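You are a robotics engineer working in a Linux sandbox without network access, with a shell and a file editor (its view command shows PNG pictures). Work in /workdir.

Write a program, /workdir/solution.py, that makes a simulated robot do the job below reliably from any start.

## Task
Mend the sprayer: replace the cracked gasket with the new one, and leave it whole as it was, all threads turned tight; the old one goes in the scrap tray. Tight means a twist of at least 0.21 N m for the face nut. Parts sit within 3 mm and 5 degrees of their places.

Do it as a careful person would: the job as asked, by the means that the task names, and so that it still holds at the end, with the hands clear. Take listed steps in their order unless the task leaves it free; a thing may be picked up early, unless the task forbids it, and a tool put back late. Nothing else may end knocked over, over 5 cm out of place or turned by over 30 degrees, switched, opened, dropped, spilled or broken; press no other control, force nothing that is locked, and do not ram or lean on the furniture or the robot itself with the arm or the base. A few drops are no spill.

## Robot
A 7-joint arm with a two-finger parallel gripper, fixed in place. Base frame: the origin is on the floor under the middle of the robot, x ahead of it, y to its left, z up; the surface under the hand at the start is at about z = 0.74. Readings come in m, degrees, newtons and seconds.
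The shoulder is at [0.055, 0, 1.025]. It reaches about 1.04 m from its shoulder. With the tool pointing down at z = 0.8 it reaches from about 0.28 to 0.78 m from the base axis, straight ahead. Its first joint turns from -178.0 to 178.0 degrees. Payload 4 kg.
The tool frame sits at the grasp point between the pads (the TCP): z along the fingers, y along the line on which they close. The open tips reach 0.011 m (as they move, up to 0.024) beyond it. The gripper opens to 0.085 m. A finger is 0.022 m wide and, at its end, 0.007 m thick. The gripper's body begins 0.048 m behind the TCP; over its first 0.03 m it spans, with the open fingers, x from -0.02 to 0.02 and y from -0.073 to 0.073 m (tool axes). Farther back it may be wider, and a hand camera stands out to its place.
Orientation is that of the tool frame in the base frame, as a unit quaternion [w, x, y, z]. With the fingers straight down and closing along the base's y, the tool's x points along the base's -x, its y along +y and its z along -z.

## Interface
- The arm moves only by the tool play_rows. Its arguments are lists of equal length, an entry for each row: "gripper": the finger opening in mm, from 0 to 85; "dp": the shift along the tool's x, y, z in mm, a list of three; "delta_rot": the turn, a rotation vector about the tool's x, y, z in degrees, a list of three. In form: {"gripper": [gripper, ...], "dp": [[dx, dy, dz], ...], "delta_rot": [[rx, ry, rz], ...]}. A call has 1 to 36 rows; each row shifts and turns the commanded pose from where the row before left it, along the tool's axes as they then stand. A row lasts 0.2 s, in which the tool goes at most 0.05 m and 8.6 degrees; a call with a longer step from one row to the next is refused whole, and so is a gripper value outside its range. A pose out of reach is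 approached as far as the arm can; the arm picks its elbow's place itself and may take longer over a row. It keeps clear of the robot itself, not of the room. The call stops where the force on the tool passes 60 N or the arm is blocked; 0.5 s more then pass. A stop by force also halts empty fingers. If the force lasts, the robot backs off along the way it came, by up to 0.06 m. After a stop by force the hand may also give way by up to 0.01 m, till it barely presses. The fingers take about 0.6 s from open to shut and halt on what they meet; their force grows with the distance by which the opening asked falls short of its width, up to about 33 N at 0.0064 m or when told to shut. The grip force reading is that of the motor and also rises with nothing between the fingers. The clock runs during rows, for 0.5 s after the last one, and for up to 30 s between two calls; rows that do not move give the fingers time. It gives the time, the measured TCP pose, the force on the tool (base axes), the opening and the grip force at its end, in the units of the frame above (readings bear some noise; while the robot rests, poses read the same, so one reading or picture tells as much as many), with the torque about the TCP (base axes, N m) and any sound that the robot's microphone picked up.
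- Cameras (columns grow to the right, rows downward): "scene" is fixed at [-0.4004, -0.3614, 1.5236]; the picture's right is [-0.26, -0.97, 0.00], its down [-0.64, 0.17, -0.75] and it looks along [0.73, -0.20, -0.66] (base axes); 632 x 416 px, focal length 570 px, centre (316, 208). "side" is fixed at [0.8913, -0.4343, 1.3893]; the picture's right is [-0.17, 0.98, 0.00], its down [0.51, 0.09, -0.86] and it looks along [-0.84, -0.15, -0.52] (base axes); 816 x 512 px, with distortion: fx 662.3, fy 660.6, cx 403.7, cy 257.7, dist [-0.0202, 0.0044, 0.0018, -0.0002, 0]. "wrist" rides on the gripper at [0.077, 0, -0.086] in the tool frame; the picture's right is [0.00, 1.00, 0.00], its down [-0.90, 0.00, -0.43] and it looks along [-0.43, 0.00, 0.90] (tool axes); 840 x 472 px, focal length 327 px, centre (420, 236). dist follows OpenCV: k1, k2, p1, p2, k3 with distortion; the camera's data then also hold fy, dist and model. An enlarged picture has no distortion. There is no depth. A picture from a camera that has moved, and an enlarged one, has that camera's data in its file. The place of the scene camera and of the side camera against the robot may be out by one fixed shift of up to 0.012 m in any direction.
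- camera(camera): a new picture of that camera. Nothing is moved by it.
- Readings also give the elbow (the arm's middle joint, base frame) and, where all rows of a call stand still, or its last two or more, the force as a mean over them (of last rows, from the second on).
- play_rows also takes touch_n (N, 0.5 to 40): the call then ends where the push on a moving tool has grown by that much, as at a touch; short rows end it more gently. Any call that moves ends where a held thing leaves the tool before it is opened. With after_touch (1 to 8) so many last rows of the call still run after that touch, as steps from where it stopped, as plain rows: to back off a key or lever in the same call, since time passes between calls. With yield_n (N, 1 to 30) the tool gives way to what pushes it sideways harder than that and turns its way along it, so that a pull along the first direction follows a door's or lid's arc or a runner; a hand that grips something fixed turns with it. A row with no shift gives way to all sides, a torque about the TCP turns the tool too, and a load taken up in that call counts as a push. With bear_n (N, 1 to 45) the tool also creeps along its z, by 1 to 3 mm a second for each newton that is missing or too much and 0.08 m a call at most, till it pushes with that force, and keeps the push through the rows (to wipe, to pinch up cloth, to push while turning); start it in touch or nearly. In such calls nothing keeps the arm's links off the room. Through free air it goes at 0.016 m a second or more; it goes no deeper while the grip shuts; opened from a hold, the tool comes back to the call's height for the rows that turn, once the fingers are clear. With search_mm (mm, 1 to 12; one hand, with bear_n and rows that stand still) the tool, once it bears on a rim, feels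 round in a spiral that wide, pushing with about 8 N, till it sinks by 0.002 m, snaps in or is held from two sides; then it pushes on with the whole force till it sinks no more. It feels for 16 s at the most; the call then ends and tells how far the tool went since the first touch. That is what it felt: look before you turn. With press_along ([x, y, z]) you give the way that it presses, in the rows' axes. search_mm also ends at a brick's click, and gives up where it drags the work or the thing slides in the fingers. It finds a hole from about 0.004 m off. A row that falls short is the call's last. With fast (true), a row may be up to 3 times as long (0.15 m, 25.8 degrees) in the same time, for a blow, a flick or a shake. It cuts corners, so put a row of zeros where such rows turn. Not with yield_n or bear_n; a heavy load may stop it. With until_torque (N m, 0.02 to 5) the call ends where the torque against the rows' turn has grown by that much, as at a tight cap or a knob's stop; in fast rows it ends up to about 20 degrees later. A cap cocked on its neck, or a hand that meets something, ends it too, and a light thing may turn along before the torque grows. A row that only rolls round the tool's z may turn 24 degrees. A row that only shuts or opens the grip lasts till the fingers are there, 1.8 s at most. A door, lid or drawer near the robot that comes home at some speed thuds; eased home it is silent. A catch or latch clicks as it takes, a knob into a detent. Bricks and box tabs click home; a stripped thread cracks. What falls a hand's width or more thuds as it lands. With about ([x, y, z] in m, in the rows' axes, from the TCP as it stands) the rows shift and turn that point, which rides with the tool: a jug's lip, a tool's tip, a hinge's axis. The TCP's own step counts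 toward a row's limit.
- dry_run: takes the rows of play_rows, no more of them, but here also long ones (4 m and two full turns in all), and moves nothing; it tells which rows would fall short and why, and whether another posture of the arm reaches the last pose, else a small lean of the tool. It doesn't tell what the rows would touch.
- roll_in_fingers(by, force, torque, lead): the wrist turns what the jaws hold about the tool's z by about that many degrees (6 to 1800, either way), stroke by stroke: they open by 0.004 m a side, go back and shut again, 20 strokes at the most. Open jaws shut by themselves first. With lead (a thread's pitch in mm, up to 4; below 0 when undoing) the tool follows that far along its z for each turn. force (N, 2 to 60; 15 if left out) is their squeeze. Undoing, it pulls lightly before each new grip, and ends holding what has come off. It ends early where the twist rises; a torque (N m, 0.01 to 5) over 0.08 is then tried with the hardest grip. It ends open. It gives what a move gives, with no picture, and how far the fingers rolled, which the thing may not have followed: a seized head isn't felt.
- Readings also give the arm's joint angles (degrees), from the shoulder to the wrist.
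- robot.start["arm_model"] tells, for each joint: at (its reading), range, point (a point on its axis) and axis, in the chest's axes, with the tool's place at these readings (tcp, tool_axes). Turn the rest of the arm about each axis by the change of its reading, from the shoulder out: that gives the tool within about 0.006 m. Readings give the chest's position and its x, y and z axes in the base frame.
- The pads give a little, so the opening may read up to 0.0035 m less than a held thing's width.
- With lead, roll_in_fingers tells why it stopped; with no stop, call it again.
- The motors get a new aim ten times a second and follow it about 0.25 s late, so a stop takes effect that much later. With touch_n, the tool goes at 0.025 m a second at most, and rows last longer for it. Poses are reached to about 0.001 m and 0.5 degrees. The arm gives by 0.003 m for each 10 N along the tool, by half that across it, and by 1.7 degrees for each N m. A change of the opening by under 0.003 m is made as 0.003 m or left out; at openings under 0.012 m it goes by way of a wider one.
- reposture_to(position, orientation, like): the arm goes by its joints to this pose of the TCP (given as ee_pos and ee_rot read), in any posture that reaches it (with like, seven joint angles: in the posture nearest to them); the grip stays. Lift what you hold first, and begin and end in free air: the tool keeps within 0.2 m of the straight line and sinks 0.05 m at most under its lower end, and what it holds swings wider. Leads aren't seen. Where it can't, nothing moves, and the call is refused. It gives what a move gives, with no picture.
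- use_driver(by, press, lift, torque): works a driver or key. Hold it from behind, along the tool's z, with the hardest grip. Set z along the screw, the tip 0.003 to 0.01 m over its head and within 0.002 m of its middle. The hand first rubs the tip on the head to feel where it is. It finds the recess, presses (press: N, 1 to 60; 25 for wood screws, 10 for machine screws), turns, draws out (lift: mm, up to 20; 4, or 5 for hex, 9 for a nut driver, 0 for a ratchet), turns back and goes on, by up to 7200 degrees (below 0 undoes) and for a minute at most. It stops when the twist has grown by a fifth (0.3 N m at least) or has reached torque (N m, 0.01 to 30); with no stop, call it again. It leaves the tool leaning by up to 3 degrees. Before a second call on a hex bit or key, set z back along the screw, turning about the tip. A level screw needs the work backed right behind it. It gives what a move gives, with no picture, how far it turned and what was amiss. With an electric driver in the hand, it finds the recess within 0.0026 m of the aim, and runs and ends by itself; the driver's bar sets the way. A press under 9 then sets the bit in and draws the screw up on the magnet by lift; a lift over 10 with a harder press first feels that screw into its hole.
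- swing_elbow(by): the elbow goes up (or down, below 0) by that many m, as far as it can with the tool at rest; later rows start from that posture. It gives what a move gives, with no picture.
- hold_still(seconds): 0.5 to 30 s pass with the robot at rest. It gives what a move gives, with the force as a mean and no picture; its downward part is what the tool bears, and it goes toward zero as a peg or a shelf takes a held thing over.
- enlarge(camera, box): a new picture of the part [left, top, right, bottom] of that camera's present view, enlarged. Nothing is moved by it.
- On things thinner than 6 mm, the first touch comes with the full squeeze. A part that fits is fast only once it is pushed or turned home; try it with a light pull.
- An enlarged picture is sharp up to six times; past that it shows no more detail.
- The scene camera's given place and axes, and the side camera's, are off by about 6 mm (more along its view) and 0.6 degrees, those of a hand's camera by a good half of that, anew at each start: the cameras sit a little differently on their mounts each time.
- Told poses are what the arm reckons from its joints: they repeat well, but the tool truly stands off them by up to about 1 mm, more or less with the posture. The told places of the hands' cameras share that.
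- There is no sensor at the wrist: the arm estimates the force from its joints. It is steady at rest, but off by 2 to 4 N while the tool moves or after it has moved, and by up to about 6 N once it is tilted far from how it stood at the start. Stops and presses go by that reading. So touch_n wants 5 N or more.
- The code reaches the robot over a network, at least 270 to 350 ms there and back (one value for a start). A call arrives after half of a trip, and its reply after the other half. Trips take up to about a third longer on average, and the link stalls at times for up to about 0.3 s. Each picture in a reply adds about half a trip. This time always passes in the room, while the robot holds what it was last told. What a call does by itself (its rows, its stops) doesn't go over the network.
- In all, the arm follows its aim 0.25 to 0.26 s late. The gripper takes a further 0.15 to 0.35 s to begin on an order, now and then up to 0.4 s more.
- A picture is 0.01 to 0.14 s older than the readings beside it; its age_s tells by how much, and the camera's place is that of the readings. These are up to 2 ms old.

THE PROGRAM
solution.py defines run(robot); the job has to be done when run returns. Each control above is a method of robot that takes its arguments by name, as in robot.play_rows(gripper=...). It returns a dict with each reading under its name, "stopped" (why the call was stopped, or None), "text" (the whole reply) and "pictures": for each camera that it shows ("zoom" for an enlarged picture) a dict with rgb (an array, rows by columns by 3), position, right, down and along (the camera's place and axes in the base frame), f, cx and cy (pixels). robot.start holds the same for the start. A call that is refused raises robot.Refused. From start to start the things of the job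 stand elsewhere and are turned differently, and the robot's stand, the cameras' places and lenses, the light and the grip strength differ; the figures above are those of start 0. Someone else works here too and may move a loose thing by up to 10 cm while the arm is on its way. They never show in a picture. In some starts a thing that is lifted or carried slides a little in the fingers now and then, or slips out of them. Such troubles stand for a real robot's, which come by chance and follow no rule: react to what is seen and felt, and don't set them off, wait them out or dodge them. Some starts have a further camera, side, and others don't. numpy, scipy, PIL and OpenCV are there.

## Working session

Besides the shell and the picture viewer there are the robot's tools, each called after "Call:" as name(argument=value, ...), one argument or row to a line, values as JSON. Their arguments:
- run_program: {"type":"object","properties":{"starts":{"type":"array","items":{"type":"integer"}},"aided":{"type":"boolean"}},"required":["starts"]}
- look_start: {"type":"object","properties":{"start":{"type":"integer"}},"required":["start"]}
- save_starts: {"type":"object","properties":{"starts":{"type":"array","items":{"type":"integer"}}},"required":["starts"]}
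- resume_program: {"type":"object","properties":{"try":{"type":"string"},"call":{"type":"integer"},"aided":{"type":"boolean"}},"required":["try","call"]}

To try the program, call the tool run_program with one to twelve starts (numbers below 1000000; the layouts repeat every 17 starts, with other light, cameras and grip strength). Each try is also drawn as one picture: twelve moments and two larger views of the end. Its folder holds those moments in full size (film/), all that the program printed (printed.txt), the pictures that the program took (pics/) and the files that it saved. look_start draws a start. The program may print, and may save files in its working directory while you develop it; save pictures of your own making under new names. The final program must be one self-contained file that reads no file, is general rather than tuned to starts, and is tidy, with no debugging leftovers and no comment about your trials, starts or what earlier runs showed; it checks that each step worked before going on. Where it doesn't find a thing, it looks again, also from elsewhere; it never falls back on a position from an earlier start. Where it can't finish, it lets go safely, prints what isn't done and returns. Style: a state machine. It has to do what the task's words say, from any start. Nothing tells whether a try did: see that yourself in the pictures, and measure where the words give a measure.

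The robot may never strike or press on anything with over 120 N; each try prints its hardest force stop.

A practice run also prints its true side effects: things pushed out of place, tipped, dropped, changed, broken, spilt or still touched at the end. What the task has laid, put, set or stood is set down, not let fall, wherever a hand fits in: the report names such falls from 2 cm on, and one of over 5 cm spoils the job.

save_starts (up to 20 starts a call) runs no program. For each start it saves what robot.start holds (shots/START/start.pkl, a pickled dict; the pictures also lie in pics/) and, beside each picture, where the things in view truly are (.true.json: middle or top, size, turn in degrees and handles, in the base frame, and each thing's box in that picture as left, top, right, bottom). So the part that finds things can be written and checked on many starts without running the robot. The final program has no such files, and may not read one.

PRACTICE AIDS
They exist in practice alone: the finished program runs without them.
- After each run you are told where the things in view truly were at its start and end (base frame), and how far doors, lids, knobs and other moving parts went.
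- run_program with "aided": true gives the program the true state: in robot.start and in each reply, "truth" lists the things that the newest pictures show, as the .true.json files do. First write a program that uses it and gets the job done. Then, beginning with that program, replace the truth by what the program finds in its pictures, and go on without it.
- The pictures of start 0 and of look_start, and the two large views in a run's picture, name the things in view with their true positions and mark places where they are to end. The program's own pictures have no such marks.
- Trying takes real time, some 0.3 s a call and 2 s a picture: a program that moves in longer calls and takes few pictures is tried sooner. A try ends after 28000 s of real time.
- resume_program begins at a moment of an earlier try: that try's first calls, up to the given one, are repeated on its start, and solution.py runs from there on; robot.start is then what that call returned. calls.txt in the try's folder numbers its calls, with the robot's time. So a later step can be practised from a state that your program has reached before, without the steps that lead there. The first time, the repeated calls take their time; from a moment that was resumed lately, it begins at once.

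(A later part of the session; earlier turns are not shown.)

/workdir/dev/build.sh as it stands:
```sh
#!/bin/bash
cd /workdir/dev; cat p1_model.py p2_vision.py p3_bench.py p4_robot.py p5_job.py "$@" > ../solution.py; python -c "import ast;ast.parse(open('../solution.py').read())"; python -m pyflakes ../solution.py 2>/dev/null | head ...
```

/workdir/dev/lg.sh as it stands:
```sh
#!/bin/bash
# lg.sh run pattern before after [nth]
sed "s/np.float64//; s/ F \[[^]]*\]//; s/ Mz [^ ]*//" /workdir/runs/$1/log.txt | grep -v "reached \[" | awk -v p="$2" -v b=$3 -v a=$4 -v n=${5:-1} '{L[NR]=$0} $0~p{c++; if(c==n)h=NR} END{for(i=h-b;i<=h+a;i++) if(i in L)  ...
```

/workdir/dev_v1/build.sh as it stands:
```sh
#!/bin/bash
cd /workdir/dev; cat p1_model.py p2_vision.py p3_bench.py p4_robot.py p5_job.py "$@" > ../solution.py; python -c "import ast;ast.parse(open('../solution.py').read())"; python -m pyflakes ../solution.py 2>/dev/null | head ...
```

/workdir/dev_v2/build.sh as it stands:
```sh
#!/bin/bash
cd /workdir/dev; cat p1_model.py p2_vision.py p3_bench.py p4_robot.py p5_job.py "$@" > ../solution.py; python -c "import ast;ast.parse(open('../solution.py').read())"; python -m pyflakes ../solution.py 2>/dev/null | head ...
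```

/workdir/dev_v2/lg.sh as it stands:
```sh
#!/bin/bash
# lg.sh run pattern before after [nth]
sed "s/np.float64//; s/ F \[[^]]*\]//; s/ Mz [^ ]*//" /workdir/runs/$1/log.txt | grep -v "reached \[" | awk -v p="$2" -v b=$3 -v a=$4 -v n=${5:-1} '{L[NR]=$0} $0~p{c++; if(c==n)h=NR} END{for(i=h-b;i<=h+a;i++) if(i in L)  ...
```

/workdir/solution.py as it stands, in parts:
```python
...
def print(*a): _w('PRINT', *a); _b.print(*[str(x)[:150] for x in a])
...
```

Call:
run_program(
  starts=[81,82,83,84,85,86,87,88,89,90,91,92],
  aided=true,
)

```text
start 81: the program ran to its end; ended at 842 s after 287 calls; force stops 0; side effects: none; picture: runs/043_start81/film.png
truly, at the start (base frame, m): new gasket middle [0.76, -0.1, 0.76], turned -100.0 degrees; flow disc middle [0.715, 0.2, 0.852], turned -90.0 degrees; spray face middle [0.715, 0.2, 0.864], turned -90.0 degrees; face nut middle [0.715, 0.2, 0.878], turned -90.0 degrees; cracked gasket middle [0.715, 0.2, 0.844], turned -90.0 degrees; scrap top [0.759, 0.052, 0.744], turned -95.0 degrees
truly, at the end (base frame, m): new gasket middle [0.716, 0.2, 0.844], turned -76.0 degrees; flow disc middle [0.715, 0.201, 0.852], turned -90.0 degrees; spray face middle [0.715, 0.201, 0.864], turned -90.0 degrees; face nut middle [0.715, 0.2, 0.878], turned -88.0 degrees; cracked gasket middle [0.76, 0.051, 0.748], turned -101.0 degrees; scrap top [0.759, 0.052, 0.744], turned -95.0 degrees; scrap tray middle [0.759, 0.052, 0.752], turned -95.0 degrees; gasket peg middle [0.76, -0.099, 0.753], turned -100.0 degrees; leaflet middle [0.959, 0.227, 0.873], turned -94.0 degrees
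PICK: the flow disc slipped out of the fingers
TIGHTEN: the nut bears 0.61 N m
Done: the sprayer is mended.

start 82: the program ran to its end; ended at 856 s after 272 calls; force stops 0; side effects: none; picture: runs/043_start82/film.png
truly, at the start (base frame, m): new gasket middle [0.022, -0.484, 0.76], turned 165.0 degrees; flow disc middle [0.2, -0.615, 0.852], turned -180.0 degrees; spray face middle [0.2, -0.615, 0.864], turned -180.0 degrees; face nut middle [0.2, -0.615, 0.878], turned -180.0 degrees; cracked gasket middle [0.2, -0.615, 0.844], turned -180.0 degrees; scrap top [0.049, -0.699, 0.744], turned -154.0 degrees; gasket peg middle [0.022, -0.484, 0.753], turned 165.0 degrees
truly, at the end (base frame, m): new gasket middle [0.2, -0.615, 0.844], turned -179.0 degrees; flow disc middle [0.2, -0.615, 0.852], turned 177.0 degrees; spray face middle [0.2, -0.616, 0.864], turned 178.0 degrees; face nut middle [0.2, -0.615, 0.878], turned -12.0 degrees; cracked gasket middle [0.049, -0.7, 0.748], turned 166.0 degrees; scrap top [0.049, -0.699, 0.744], turned -154.0 degrees; scrap tray middle [0.049, -0.699, 0.752], turned -154.0 degrees; leaflet middle [0.092, -0.928, 0.873], turned 180.0 degrees; gasket peg middle [0.022, -0.484, 0.753], turned 165.0 degrees
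TIGHTEN: the nut bears 0.61 N m
Done: the sprayer is mended.

start 83: the program ran to its end; ended at 839 s after 275 calls; force stops 0; side effects: none; picture: runs/043_start83/film.png
truly, at the start (base frame, m): new gasket middle [0.036, -0.489, 0.76], turned 175.0 degrees; flow disc middle [0.2, -0.615, 0.852], turned -180.0 degrees; spray face middle [0.2, -0.615, 0.864], turned -180.0 degrees; face nut middle [0.2, -0.615, 0.878], turned -180.0 degrees; cracked gasket middle [0.2, -0.615, 0.844], turned -180.0 degrees; scrap top [0.043, -0.611, 0.744], turned -179.0 degrees; gasket peg middle [0.036, -0.489, 0.753], turned 175.0 degrees; scrap tray middle [0.043, -0.611, 0.752], turned -179.0 degrees
truly, at the end (base frame, m): new gasket middle [0.2, -0.616, 0.844], turned -171.0 degrees; flow disc middle [0.201, -0.615, 0.852], turned 178.0 degrees; spray face middle [0.2, -0.616, 0.864], turned 178.0 degrees; face nut middle [0.2, -0.615, 0.878], turned -4.0 degrees; cracked gasket middle [0.043, -0.614, 0.748], turned 166.0 degrees; scrap top [0.043, -0.611, 0.744], turned -179.0 degrees; scrap tray middle [0.043, -0.611, 0.752], turned -179.0 degrees; gasket peg middle [0.036, -0.489, 0.753], turned 175.0 degrees; leaflet middle [0.093, -0.886, 0.873], turned -176.0 degrees
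TIGHTEN: the nut bears 0.74 N m
Done: the sprayer is mended.

start 84: the program ran to its end; ended at 866 s after 280 calls; force stops 0; side effects: none; picture: runs/043_start84/film.png
truly, at the start (base frame, m): new gasket middle [0.19, -0.532, 0.76], turned -157.0 degrees; flow disc middle [0.3, -0.615, 0.852], turned -180.0 degrees; spray face middle [0.3, -0.615, 0.864], turned -180.0 degrees; face nut middle [0.3, -0.615, 0.878], turned -180.0 degrees; cracked gasket middle [0.3, -0.615, 0.844], turned -180.0 degrees; scrap top [0.047, -0.713, 0.744], turned -160.0 degrees; gasket peg middle [0.19, -0.532, 0.753], turned -157.0 degrees
truly, at the end (base frame, m): new gasket middle [0.301, -0.614, 0.844], turned -149.0 degrees; flow disc middle [0.301, -0.615, 0.852], turned -180.0 degrees; spray face middle [0.301, -0.616, 0.864], turned 179.0 degrees; face nut middle [0.3, -0.615, 0.878], turned 5.0 degrees; cracked gasket middle [0.047, -0.715, 0.748], turned 158.0 degrees; scrap top [0.047, -0.713, 0.744], turned -160.0 degrees; scrap tray middle [0.047, -0.713, 0.752], turned -160.0 degrees; gasket peg middle [0.19, -0.532, 0.753], turned -156.0 degrees; leaflet middle [0.397, -0.866, 0.873], turned 171.0 degrees
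TIGHTEN: the nut bears 0.56 N m
Done: the sprayer is mended.

start 85: the program ran to its end; ended at 802 s after 263 calls; force stops 0; side effects: none; picture: runs/043_start85/film.png
truly, at the start (base frame, m): new gasket middle [0.174, -0.493, 0.76], turned -171.0 degrees; flow disc middle [0.3, -0.615, 0.852], turned -180.0 degrees; spray face middle [0.3, -0.615, 0.864], turned -180.0 degrees; face nut middle [0.3, -0.615, 0.878], turned -180.0 degrees; cracked gasket middle [0.3, -0.615, 0.844], turned -180.0 degrees; scrap top [0.08, -0.679, 0.744], turned 171.0 degrees; gasket peg middle [0.174, -0.493, 0.753], turned -171.0 degrees
truly, at the end (base frame, m): new gasket middle [0.3, -0.616, 0.844], turned -164.0 degrees; flow disc middle [0.301, -0.615, 0.852], turned 179.0 degrees; spray face middle [0.3, -0.616, 0.864], turned -175.0 degrees; face nut middle [0.3, -0.615, 0.878], turned -174.0 degrees; cracked gasket middle [0.078, -0.682, 0.748], turned 161.0 degrees; scrap top [0.08, -0.68, 0.744], turned 171.0 degrees; scrap tray middle [0.08, -0.68, 0.752], turned 171.0 degrees; leaflet middle [0.249, -0.9, 0.873], turned 179.0 degrees; gasket peg middle [0.174, -0.493, 0.753], turned -171.0 degrees
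TIGHTEN: the nut bears 0.67 N m
Done: the sprayer is mended.

start 86: the program ran to its end; ended at 889 s after 294 calls; force stops 0; side effects: none; picture: runs/043_start86/film.png
truly, at the start (base frame, m): new gasket middle [0.096, -0.495, 0.76], turned 157.0 degrees; flow disc middle [0.3, -0.615, 0.852], turned -180.0 degrees; spray face middle [0.3, -0.615, 0.864], turned -180.0 degrees; face nut middle [0.3, -0.615, 0.878], turned -180.0 degrees; cracked gasket middle [0.3, -0.615, 0.844], turned -180.0 degrees; scrap top [0.058, -0.707, 0.744], turned -163.0 degrees
truly, at the end (base frame, m): new gasket middle [0.3, -0.615, 0.844], turned 173.0 degrees; flow disc middle [0.3, -0.616, 0.852], turned 176.0 degrees; spray face middle [0.3, -0.615, 0.864], turned 179.0 degrees; face nut middle [0.3, -0.615, 0.878], turned -13.0 degrees; cracked gasket middle [0.057, -0.709, 0.748], turned 159.0 degrees; scrap top [0.058, -0.708, 0.744], turned -163.0 degrees; scrap tray middle [0.058, -0.708, 0.752], turned -163.0 degrees; gasket peg middle [0.096, -0.495, 0.753], turned 157.0 degrees; leaflet middle [0.272, -0.935, 0.873], turned 177.0 degrees
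PICK: the fingers did not close on the flow disc
TIGHTEN: the nut bears 0.59 N m
Done: the sprayer is mended.

start 87: the program ran to its end; ended at 847 s after 295 calls; force stops 0; side effects: none; picture: runs/043_start87/film.png
truly, at the start (base frame, m): new gasket middle [0.043, -0.556, 0.76], turned 168.0 degrees; spray face middle [0.25, -0.615, 0.864], turned -180.0 degrees; face nut middle [0.25, -0.615, 0.878], turned -180.0 degrees; cracked gasket middle [0.25, -0.615, 0.844], turned -180.0 degrees; scrap top [0.015, -0.722, 0.744], turned 175.0 degrees; gasket peg middle [0.043, -0.556, 0.753], turned 168.0 degrees
truly, at the end (base frame, m): new gasket middle [0.25, -0.615, 0.844], turned -175.0 degrees; flow disc middle [0.25, -0.616, 0.852], turned 180.0 degrees; spray face middle [0.251, -0.615, 0.864], turned -180.0 degrees; face nut middle [0.25, -0.615, 0.878], turned -176.0 degrees; cracked gasket middle [0.016, -0.725, 0.748], turned 160.0 degrees; scrap top [0.015, -0.722, 0.744], turned 175.0 degrees; scrap tray middle [0.015, -0.722, 0.752], turned 175.0 degrees; gasket peg middle [0.043, -0.556, 0.753], turned 168.0 degrees; leaflet middle [0.337, -0.864, 0.873], turned 172.0 degrees
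TIGHTEN: the nut bears 0.58 N m
Done: the sprayer is mended.

start 88: the program ran to its end; ended at 832 s after 256 calls; force stops 0; side effects: none; picture: runs/043_start88/film.png
truly, at the start (base frame, m): new gasket middle [0.267, -0.503, 0.76], turned -176.0 degrees; flow disc middle [0.35, -0.615, 0.852], turned -180.0 degrees; spray face middle [0.35, -0.615, 0.864], turned -180.0 degrees; face nut middle [0.35, -0.615, 0.878], turned -180.0 degrees; cracked gasket middle [0.35, -0.615, 0.844], turned -180.0 degrees; scrap top [0.179, -0.649, 0.744], turned 163.0 degrees; gasket peg middle [0.267, -0.503, 0.753], turned -176.0 degrees
truly, at the end (base frame, m): new gasket middle [0.35, -0.615, 0.844], turned -174.0 degrees; flow disc middle [0.35, -0.616, 0.852], turned 178.0 degrees; spray face middle [0.351, -0.616, 0.864], turned 178.0 degrees; face nut middle [0.35, -0.615, 0.878], turned -171.0 degrees; cracked gasket middle [0.178, -0.648, 0.748], turned 165.0 degrees; scrap top [0.179, -0.649, 0.744], turned 163.0 degrees; scrap tray middle [0.179, -0.649, 0.752], turned 163.0 degrees; leaflet middle [0.273, -0.883, 0.873], turned -175.0 degrees; gasket peg middle [0.267, -0.503, 0.753], turned -176.0 degrees
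TIGHTEN: the nut bears 0.64 N m
Done: the sprayer is mended.

start 89: the program ran to its end; ended at 814 s after 261 calls; force stops 0; side effects: none; picture: runs/043_start89/film.png
truly, at the start (base frame, m): new gasket middle [0.186, -0.565, 0.76], turned 160.0 degrees; flow disc middle [0.35, -0.615, 0.852], turned -180.0 degrees; spray face middle [0.35, -0.615, 0.864], turned -180.0 degrees; face nut middle [0.35, -0.615, 0.878], turned -180.0 degrees; cracked gasket middle [0.35, -0.615, 0.844], turned -180.0 degrees; scrap top [0.081, -0.702, 0.744], turned -178.0 degrees
truly, at the end (base frame, m): new gasket middle [0.35, -0.615, 0.844], turned 165.0 degrees; flow disc middle [0.351, -0.615, 0.852], turned 179.0 degrees; spray face middle [0.35, -0.615, 0.864], turned 179.0 degrees; face nut middle [0.35, -0.615, 0.878], turned -169.0 degrees; cracked gasket middle [0.081, -0.702, 0.748], turned 157.0 degrees; scrap top [0.082, -0.703, 0.744], turned -178.0 degrees; scrap tray middle [0.082, -0.703, 0.752], turned -178.0 degrees; gasket peg middle [0.186, -0.565, 0.753], turned 160.0 degrees; leaflet middle [0.247, -0.901, 0.873], turned 176.0 degrees
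TIGHTEN: the nut bears 0.66 N m
Done: the sprayer is mended.

start 90: the program ran to its end; ended at 841 s after 278 calls; force stops 0; side effects: none; picture: runs/043_start90/film.png
truly, at the start (base frame, m): new gasket middle [0.324, -0.481, 0.76], turned -115.0 degrees; flow disc middle [0.506, -0.506, 0.852], turned -135.0 degrees; spray face middle [0.506, -0.506, 0.864], turned -135.0 degrees; face nut middle [0.506, -0.506, 0.878], turned -135.0 degrees; cracked gasket middle [0.506, -0.506, 0.844], turned -135.0 degrees; scrap top [0.366, -0.69, 0.744], turned -109.0 degrees
truly, at the end (base frame, m): new gasket middle [0.506, -0.506, 0.844], turned -102.0 degrees; flow disc middle [0.506, -0.506, 0.852], turned -136.0 degrees; spray face middle [0.506, -0.506, 0.864], turned -136.0 degrees; face nut middle [0.506, -0.506, 0.878], turned 24.0 degrees; cracked gasket middle [0.367, -0.693, 0.748], turned -152.0 degrees; scrap top [0.366, -0.69, 0.744], turned -109.0 degrees; scrap tray middle [0.366, -0.69, 0.752], turned -109.0 degrees; leaflet middle [0.598, -0.788, 0.873], turned -136.0 degrees; gasket peg middle [0.323, -0.481, 0.753], turned -115.0 degrees
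TIGHTEN: the nut bears 0.45 N m
Done: the sprayer is mended.

start 91: the program ran to its end; ended at 871 s after 289 calls; force stops 0; side effects: none; picture: runs/043_start91/film.png
truly, at the start (base frame, m): new gasket middle [0.032, -0.564, 0.76], turned -163.0 degrees; flow disc middle [0.3, -0.615, 0.852], turned -180.0 degrees; spray face middle [0.3, -0.615, 0.864], turned -180.0 degrees; face nut middle [0.3, -0.615, 0.878], turned -180.0 degrees; cracked gasket middle [0.3, -0.615, 0.844], turned -180.0 degrees; scrap top [0.07, -0.695, 0.744], turned -180.0 degrees; gasket peg middle [0.032, -0.564, 0.753], turned -163.0 degrees
truly, at the end (base frame, m): new gasket middle [0.3, -0.616, 0.844], turned -140.0 degrees; flow disc middle [0.3, -0.616, 0.852], turned -173.0 degrees; spray face middle [0.299, -0.615, 0.864], turned 179.0 degrees; face nut middle [0.3, -0.615, 0.878], turned -173.0 degrees; cracked gasket middle [0.072, -0.696, 0.748], turned 160.0 degrees; scrap top [0.07, -0.695, 0.744], turned -180.0 degrees; scrap tray middle [0.07, -0.695, 0.752], turned -180.0 degrees; gasket peg middle [0.032, -0.564, 0.753], turned -163.0 degrees; leaflet middle [0.323, -0.873, 0.873], turned 177.0 degrees
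PICK: the flow disc is no longer there
TIGHTEN: the nut bears 0.65 N m
Done: the sprayer is mended.

start 92: the program ran to its end; ended at 879 s after 291 calls; force stops 0; side effects: none; picture: runs/043_start92/film.png
truly, at the start (base frame, m): new gasket middle [0.13, -0.492, 0.76], turned 176.0 degrees; flow disc middle [0.2, -0.615, 0.852], turned -180.0 degrees; spray face middle [0.2, -0.615, 0.864], turned -180.0 degrees; face nut middle [0.2, -0.615, 0.878], turned -180.0 degrees; cracked gasket middle [0.2, -0.615, 0.844], turned -180.0 degrees; scrap top [-0.019, -0.642, 0.744], turned -173.0 degrees; gasket peg middle [0.13, -0.492, 0.753], turned 176.0 degrees
truly, at the end (base frame, m): new gasket middle [0.2, -0.616, 0.844], turned 179.0 degrees; flow disc middle [0.2, -0.615, 0.852], turned 178.0 degrees; spray face middle [0.2, -0.615, 0.864], turned 177.0 degrees; face nut middle [0.2, -0.615, 0.878], turned 179.0 degrees; cracked gasket middle [-0.02, -0.642, 0.748], turned 160.0 degrees; scrap top [-0.019, -0.643, 0.744], turned -173.0 degrees; scrap tray middle [-0.019, -0.643, 0.752], turned -173.0 degrees; gasket peg middle [0.13, -0.492, 0.753], turned 175.0 degrees; leaflet middle [0.111, -0.903, 0.873], turned -178.0 degrees
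PARK: the face nut slipped out of the fingers
TIGHTEN: the nut bears 0.47 N m
Done: the sprayer is mended.
```

```bash
cd /workdir/dev; W=170 ./lg.sh 043_start81 "slipped out" 12 14; echo ======; W=170 ./lg.sh 043_start86 "did not close" 14 16; echo ======;  W=170 ./lg.sh 043_start91 "no longer there" 10 16
```

```text
#136 enlarge [373, 126, 475, 228]
fit flow disc ok e1.00 c1.00 t0.0 [592.1, 99.2, 744.3] err [0.1, 0.2, 0.3] tt 0   0.1s
STATE pick flow disc
#137 play 3 {'touch_n': 15} [590.8, 99.0, 812.8] j7 2.1 gap 63.2 0.1 
#138 enlarge [341, 154, 505, 317]
fit flow disc ok e0.99 c1.00 t0.0 [592.0, 99.1, 744.4] err [0.0, 0.1, 0.4] tt 0   0.1s
#139 play 1 {'touch_n': 15} [591.3, 99.0, 792.4] j7 3.0 gap 63.2 0.1 
#140 play 8 {'touch_n': 8} [592.0, 98.9, 762.8] j7 3.1 gap 63.2 0.1 
#141 enlarge [296, 199, 555, 457]
#142 play 1  [591.3, 99.6, 763.2] j7 3.0 gap 63.2 0.0 
#143 play 3  [591.3, 99.5, 763.3] j7 3.0 gap 45.6 32.6 
#144 play 6 {'touch_n': 12} [590.6, 99.4, 788.8] j7 2.8 gap 31.3 2.4 stopped in row 6: the held thing left the tool; the commanded pose is now the measured one
PRINT PICK: the flow disc slipped out of the fingers
STATE recover flow disc
#145 play 3  [590.7, 99.4, 788.8] j7 2.8 gap 64.0 0.0 
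#146 play 4  [590.8, 99.3, 923.5] j7 2.0 gap 64.0 0.0 
#147 swin 0 {'by': 0.3} [590.8, 99.3, 923.7] j7 2.0 gap 64.0 0.2 out of reach, approached as far as the arm can: row 1
STATE find flow disc
#148 play 1  [590.8, 99.2, 925.6] j7 2.0 gap 84.8 0.1 
#149 camera 
#150 enlarge [373, 126, 475, 228]
fit flow disc ok e0.99 c1.00 t0.1 [593.0, 100.0, 744.1] err [-0.0, -0.0, 0.1] tt 0   0.1s
STATE pick flow disc
#151 play 3 {'touch_n': 15} [592.5, 99.7, 813.5] j7 2.2 gap 64.0 0.0 
#152 enlarge [342, 154, 505, 317]
fit flow disc ok e0.99 c1.00 t0.1 [592.8, 100.2, 744.3] err [-0.2, 0.2, 0.3] tt 0   0.1s
#153 enlarge [342, 154, 505, 317]
======
STATE find flow disc
#141 play 5  [327.3, -457.0, 925.7] j7 5.3 gap 84.7 0.0 
#142 camera 
#143 enlarge [368, 133, 468, 232]
fit flow disc ok e0.98 c1.00 t0.1 [327.8, -458.9, 743.5] err [-0.2, -0.9, -0.5] tt 0   0.2s
STATE pick flow disc
#144 play 3 {'touch_n': 15} [328.0, -457.7, 812.0] j7 7.1 gap 64.1 0.0 
#145 enlarge [342, 167, 500, 324]
fit flow disc ok e0.98 c1.00 t0.1 [327.6, -458.8, 743.7] err [-0.4, -0.8, -0.3] tt 0   0.1s
#146 play 1 {'touch_n': 15} [327.8, -457.6, 792.2] j7 7.4 gap 64.1 0.0 
#147 play 8 {'touch_n': 8} [327.5, -457.6, 762.2] j7 7.9 gap 64.1 0.0 
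#148 enlarge [300, 214, 543, 457]
#149 play 1  [327.4, -457.7, 762.5] j7 7.9 gap 64.1 0.1 
#150 play 3  [327.2, -459.4, 763.9] j7 8.0 gap 0.0 26.0 
PRINT PICK: the fingers did not close on the flow disc
STATE recover flow disc
#151 play 3  [327.6, -458.7, 762.1] j7 8.0 gap 63.1 0.1 
#152 play 5  [326.8, -458.0, 925.4] j7 6.1 gap 63.1 0.1 
#153 swin 0 {'by': 0.3} [327.1, -458.5, 925.4] j7 6.1 gap 63.1 0.0 out of reach, approached as far as the arm can: row 1
STATE find flow disc
#154 play 1  [327.4, -457.7, 925.5] j7 6.0 gap 85.2 0.1 
#155 camera 
#156 enlarge [369, 135, 468, 234]
fit flow disc NONE e0.05 c0.04 t0.1 [341.2, -491.6, 863.8] err [-38.8, -6.6, 119.8] tt 0   0.5s
#157 play 1  [327.3, -458.0, 924.0] j7 6.0 gap 85.2 0.0 
#158 camera 
#159 enlarge [299, 43, 458, 202]
fit flow disc ok e0.98 c1.00 t0.3 [379.9, -485.7, 744.2] err [-0.1, -0.7, 0.2] tt 0   0.2s
#160 enlarge [507, 0, 678, 150]
fit flow disc NONE e0.21 c0.95 t3.5 [265.4, -599.5, 745.4] err [-114.6, -114.5, 1.4] tt 0   0.5s
fit flow disc NONE e0.20 c1.00 t59.9 [273.3, -594.4, 762.0] err [-106.7, -109.4, 18.0] tt 0   1.7s
======
STATE next new gasket
STATE find flow disc
#140 play 5  [372.8, -442.5, 925.3] j7 5.5 gap 84.8 0.0 
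#141 camera 
#142 enlarge [369, 126, 470, 228]
fit flow disc ok e0.99 c0.96 t0.2 [373.5, -443.5, 743.4] err [-0.5, 0.5, -0.6] tt 0   0.2s
STATE pick flow disc
#143 play 3 {'touch_n': 15} [374.1, -442.9, 811.3] j7 7.0 gap 64.0 0.1 
#144 enlarge [339, 159, 502, 322]
fit flow disc NONE e0.01 c0.01 t0.2 [376.4, -448.1, 739.2] err [76.4, 37.9, -4.8] tt 0   0.2s
PRINT PICK: the flow disc is no longer there
STATE recover flow disc
#145 play 3  [374.0, -443.0, 811.6] j7 7.0 gap 64.0 0.0 
#146 play 3  [373.9, -443.9, 924.7] j7 5.7 gap 64.0 0.0 
#147 swin 0 {'by': 0.3} [373.9, -443.8, 924.7] j7 5.7 gap 64.0 0.0 out of reach, approached as far as the arm can: row 1
STATE find flow disc
#148 play 1  [374.7, -443.3, 925.2] j7 5.6 gap 84.8 0.1 
#149 camera 
#150 enlarge [369, 128, 471, 229]
fit flow disc NONE e0.00 c0.06 t0.2 [372.8, -432.6, 739.4] err [72.8, 53.4, -4.6] tt 0   0.2s
#151 play 1  [373.9, -443.4, 925.2] j7 5.7 gap 84.8 0.1 
#152 camera 
#153 enlarge [446, 115, 593, 262]
fit flow disc ok e0.99 c0.99 t0.1 [299.4, -486.1, 743.3] err [-0.6, -0.1, -0.7] tt 0   0.2s
#154 enlarge [512, 0, 689, 130]
fit flow disc NONE e0.22 c1.00 t4.8 [341.4, -594.5, 761.5] err [41.4, -108.5, 17.5] tt 0   0.6s
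fit flow disc NONE e0.22 c1.00 t2.8 [334.4, -603.7, 727.6] err [34.4, -117.7, -16.4] tt 0   1.5s
```

View /workdir/runs/043_start92/film.png

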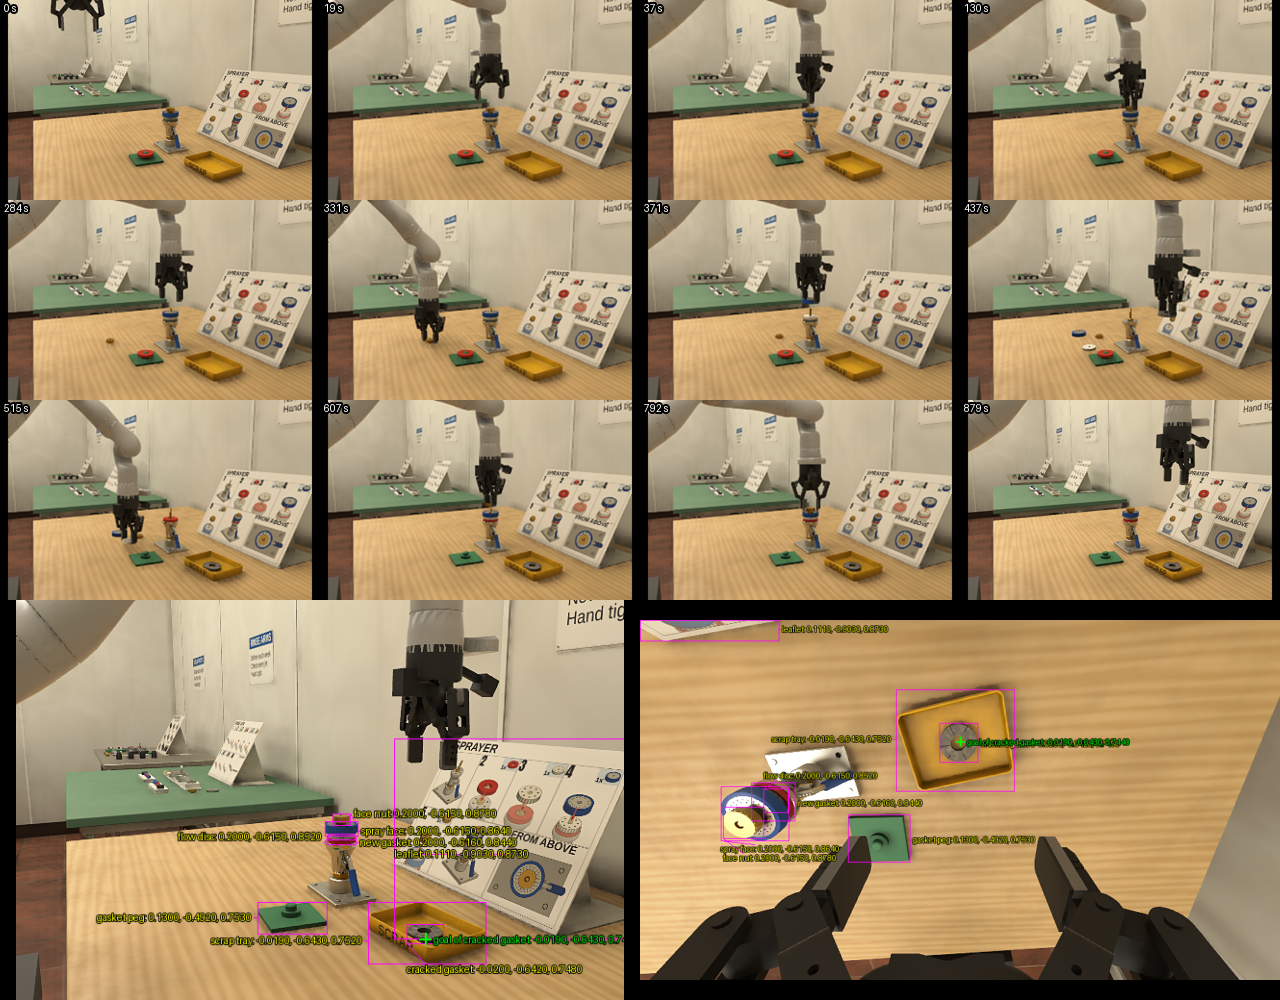

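```bash
cd /workdir/dev; rm -rf ../dev_v3; mkdir ../dev_v3; cp p*.py ../dev_v3/; ./build.sh; python - <<'E'
import ast,re,collections
src=open('../solution.py').read(); t=ast.parse(src)
names=collections.Counter(re.findall(r'[A-Za-z_]\w*',src))
for n in ast.walk(t):
    if isinstance(n,(ast.FunctionDef,ast.ClassDef)) and names[n.name]<2: print('unused def',n.name)
    if isinstance(n,ast.Assign):
        for x in ast.walk(n.targets[0]):
            if isinstance(x,ast.Name) and names[x.id]<2: print('unused',x.id)
            if isinstance(x,ast.Attribute) and names[x.attr]<2: print('unused attr',x.attr)
    if isinstance(n,ast.FunctionDef):
        used={x.id for b in n.body for x in ast.walk(b) if isinstance(x,ast.Name)}
        for a in n.args.args:
            if a.arg not in used and a.arg!='self': print('unused arg',n.name,a.arg)
        st=collections.Counter(x.id for b in n.body for x in ast.walk(b) if isinstance(x,ast.Name) and isinstance(x.ctx,ast.Load))
        for b in n.body:
            for x in ast.walk(b):
                if isinstance(x,ast.Name) and isinstance(x.ctx,ast.Store) and not st[x.id] and x.id!='_': print('unused local',n.name,x.id)
L=src.split('\n'); print(collections.Counter(min(len(l)//5*5,125) for l in L if len(l)>100))
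for i,l in enumerate(L):
    if len(l)>110: print(i+1,len(l),l.strip()[:80])
E
grep -h -i -o -E "sound[^/]*|crack[^e][^/]*|thud[^/]*" ../runs/043_*/log.txt | cut -c1-60 | sort | uniq -c | sort -rn | head
```

```text
1435 ../solution.py
unused def upside_down
unused def survey
unused def calibrate
unused def find
unused def unscrew
unused def carry
unused def tighten
unused def inspect
unused def recover
Counter({100: 25, 105: 21, 110: 8, 115: 3})
594 111 seen = (view.pick(view.open, pixels) > 0) & (apart(CELLS, view.origin) < 2 * (vi
608 111 """Sightings of a part on the bench, where the view is steep, and on the stack; 
612 116 return ([(centre, self.z) for centre in low if apart(centre, view.origin) < 1.4 
971 119 self.look_out(heading(self.hand.position) + np.copysign(60, wrap(direction - hea
1128 112 return np.hypot(*off[:2]) < 0.002 and abs(off[2]) < (0.001 if part is NUT else 0
1395 113 self.hand.fingers(max(self.hand.gap, 2 * self.part.radius + FINGER_ROOM) if self
1428 118 undone += [f"the {part.name} is not fitted" for part in MENDED if OLD in self.st
      1 thud 
```

```bash
cd /workdir/dev; cat ed.py; W=200 ./lg.sh 043_start90 "STATE screw" 0 75 | cut -c1-190
```

```text
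def sub(f,*pairs):
    s=open(f).read()
    for a,b in zip(pairs[::2],pairs[1::2]):
        assert s.count(a)==1,(f,a,s.count(a)); s=s.replace(a,b)
    open(f,'w').write(s)
def between(f,a,b,new):
    s=open(f).read(); i=s.index(a); j=s.index(b,i) if b else len(s); open(f,'w').write(s[:i]+new+s[j:])
STATE screw face nut
#219 roll 0 {'by': (1080.0), 'lead': np.float64(1.25), 'force': 25, 'torque': 0.35} [506.0, -505.3, 901.8] j7 -159.1 gap 42.0 0.2 fingers rolled: 890.0 / strokes: 6
#220 roll 0 {'by': (1080.0), 'lead': np.float64(1.25), 'force': 25, 'torque': 0.35} [505.9, -505.2, 898.6] j7 -159.7 gap 42.0 0.1 fingers rolled: 720.0 / strokes: 5
#221 roll 0 {'by': (1080.0), 'lead': np.float64(1.25), 'force': 25, 'torque': 0.35} [506.2, -505.6, 897.2] j7 8.1 gap 42.0 0.0 fingers rolled: 540.0 / strokes: 6 / stopped: the twist at the 
#222 play 3  [506.2, -505.5, 897.1] j7 8.1 gap 45.2 0.1 
#223 play 1  [506.6, -505.5, 925.1] j7 2.2 gap 60.4 0.2 
#224 enlarge [326, 159, 528, 361]
fit face nut ok e0.97 c1.00 t0.1 [506.1, -505.8, 878.3] err [0.1, 0.2, 0.3] tt 0  seat [0.3, 0.2, 0.5] 0.2s
STATE find face nut
#225 play 1  [505.4, -505.5, 924.9] j7 1.8 gap 85.3 0.0 
#226 enlarge [324, 157, 527, 360]
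fit face nut ok e0.96 c1.00 t0.1 [505.6, -506.2, 878.3] err [-0.4, -0.2, 0.3] tt 0  seat [-0.1, -0.1, 0.4] 0.1s
STATE next face nut
STATE tighten face nut
#227 play 1  [505.5, -505.3, 926.6] j7 1.8 gap 46.4 0.1 
#228 play 8 {'touch_n': 8} [506.0, -505.6, 899.6] j7 2.4 gap 46.4 0.0 
#229 enlarge [306, 196, 551, 442]
#230 play 1  [506.1, -505.6, 898.4] j7 2.3 gap 46.4 0.1 
#231 play 3  [506.3, -505.7, 899.2] j7 2.4 gap 28.8 31.7 
#232 play 3  [506.4, -505.8, 899.2] j7 0.3 gap 29.1 31.8 
#233 play 3  [506.4, -505.9, 899.2] j7 -2.9 gap 29.6 31.6 
#234 play 3  [506.4, -506.0, 899.2] j7 -5.5 gap 29.6 31.5 
#235 play 3  [506.4, -506.1, 899.1] j7 -8.7 gap 30.0 31.5 
#236 play 3  [506.1, -505.8, 899.1] j7 -11.5 gap 30.0 32.1 
#237 play 3  [506.2, -505.9, 899.1] j7 -14.1 gap 30.0 31.9 
#238 play 3  [506.2, -505.9, 899.1] j7 -17.0 gap 30.0 31.9 
#239 play 3  [506.1, -506.0, 899.1] j7 -20.0 gap 29.6 31.7 
#240 play 3  [506.1, -506.0, 899.1] j7 -23.0 gap 29.1 31.7 
#241 play 3  [506.1, -505.9, 899.1] j7 -25.9 gap 29.1 31.3 
#242 play 3  [506.0, -505.8, 899.1] j7 -28.8 gap 28.4 31.0 
#243 play 3  [506.1, -505.9, 899.1] j7 -31.8 gap 28.1 30.1 
#244 play 3  [506.1, -505.9, 899.1] j7 -33.9 gap 27.6 28.9 
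#245 play 3  [506.1, -506.1, 899.1] j7 -36.7 gap 28.1 30.5 
#246 play 3  [506.1, -506.0, 899.1] j7 -39.5 gap 28.4 30.9 
#247 play 3  [506.1, -506.2, 899.0] j7 -42.3 gap 28.8 31.9 
#248 play 3  [506.0, -505.8, 898.8] j7 -45.2 gap 29.1 31.8 
#249 play 3  [506.0, -505.8, 898.7] j7 -48.2 gap 29.6 31.9 
#250 play 3  [506.1, -505.6, 898.7] j7 -51.0 gap 29.6 31.5 
#251 play 3  [506.0, -505.0, 898.7] j7 -54.1 gap 30.0 31.8 
#252 play 3  [506.1, -504.8, 898.6] j7 -56.8 gap 30.0 31.8 
#253 play 3  [505.9, -504.9, 898.8] j7 -59.8 gap 30.0 32.1 
#254 play 3  [506.0, -504.8, 898.8] j7 -62.9 gap 29.6 31.4 
#255 play 3  [506.0, -505.0, 898.8] j7 -65.8 gap 29.6 31.5 
#256 play 3  [506.0, -505.0, 898.8] j7 -68.7 gap 29.1 31.9 
#257 play 3  [506.1, -504.8, 898.8] j7 -71.4 gap 28.8 31.7 
#258 play 3  [506.1, -504.9, 898.8] j7 -74.4 gap 28.4 29.8 
#259 play 3  [506.1, -504.9, 898.8] j7 -76.9 gap 27.6 29.0 
#260 play 3  [506.3, -504.7, 898.8] j7 -79.3 gap 28.1 29.2 
#261 play 3  [506.0, -505.1, 898.8] j7 -81.8 gap 28.4 30.2 
#262 play 3  [506.0, -505.0, 898.8] j7 -82.9 gap 44.4 0.1 
#263 play 3  [506.1, -505.1, 898.9] j7 -85.6 gap 44.4 0.0 
#264 play 3  [506.0, -505.2, 898.9] j7 -88.6 gap 44.4 0.1 
#265 play 3  [506.0, -505.3, 899.0] j7 -91.3 gap 44.4 0.1 
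#266 play 3  [506.9, -505.3, 899.2] j7 -94.5 gap 44.4 0.0 
#267 play 3  [506.9, -505.5, 899.2] j7 -97.0 gap 44.4 0.1 
#268 play 3  [506.9, -505.5, 899.3] j7 -100.1 gap 44.4 0.0 
PRINT TIGHTEN: the nut bears 0.45 N m
STATE next face nut
STATE inspect face nut
#269 play 1  [506.3, -505.3, 924.8] j7 -100.7 gap 60.4 0.1 
#270 play 14  [506.7, -505.4, 925.2] j7 2.5 gap 60.4 0.0 
#271 enlarge [326, 159, 528, 361]
fit face nut ok e0.98 c1.00 t0.2 [505.8, -506.2, 878.1] err [-0.2, -0.2, 0.1] tt 0  seat [0.0, -0.2, 0.3] 0.1s
#272 play 1  [505.3, -505.5, 923.8] j7 2.6 gap 60.4 0.0 
#273 enlarge [331, 151, 519, 339]
fit spray face ok e0.73 c0.93 t0.1 [505.8, -506.4, 862.8] err [-0.2, -0.4, -1.2] tt 0  seat [0.0, -0.4, -0.6] 0.4s
#274 play 6  [366.5, -693.0, 925.1] j7 2.3 gap 85.3 0.1 
#275 camera 
#276 enlarge [374, 172, 470, 268]
fit cracked gasket ok e1.00 c0.99 t0.1 [367.5, -693.7, 747.2] err [0.5, -0.7, -0.8] tt 0   0.1s
#277 play 3  [366.5, -692.1, 925.3] j7 2.3 gap 85.3 0.1 
#278 play 2  [366.1, -692.9, 1003.6] j7 2.2 gap 85.3 0.1 
PRINT Done: the sprayer is mended.
```

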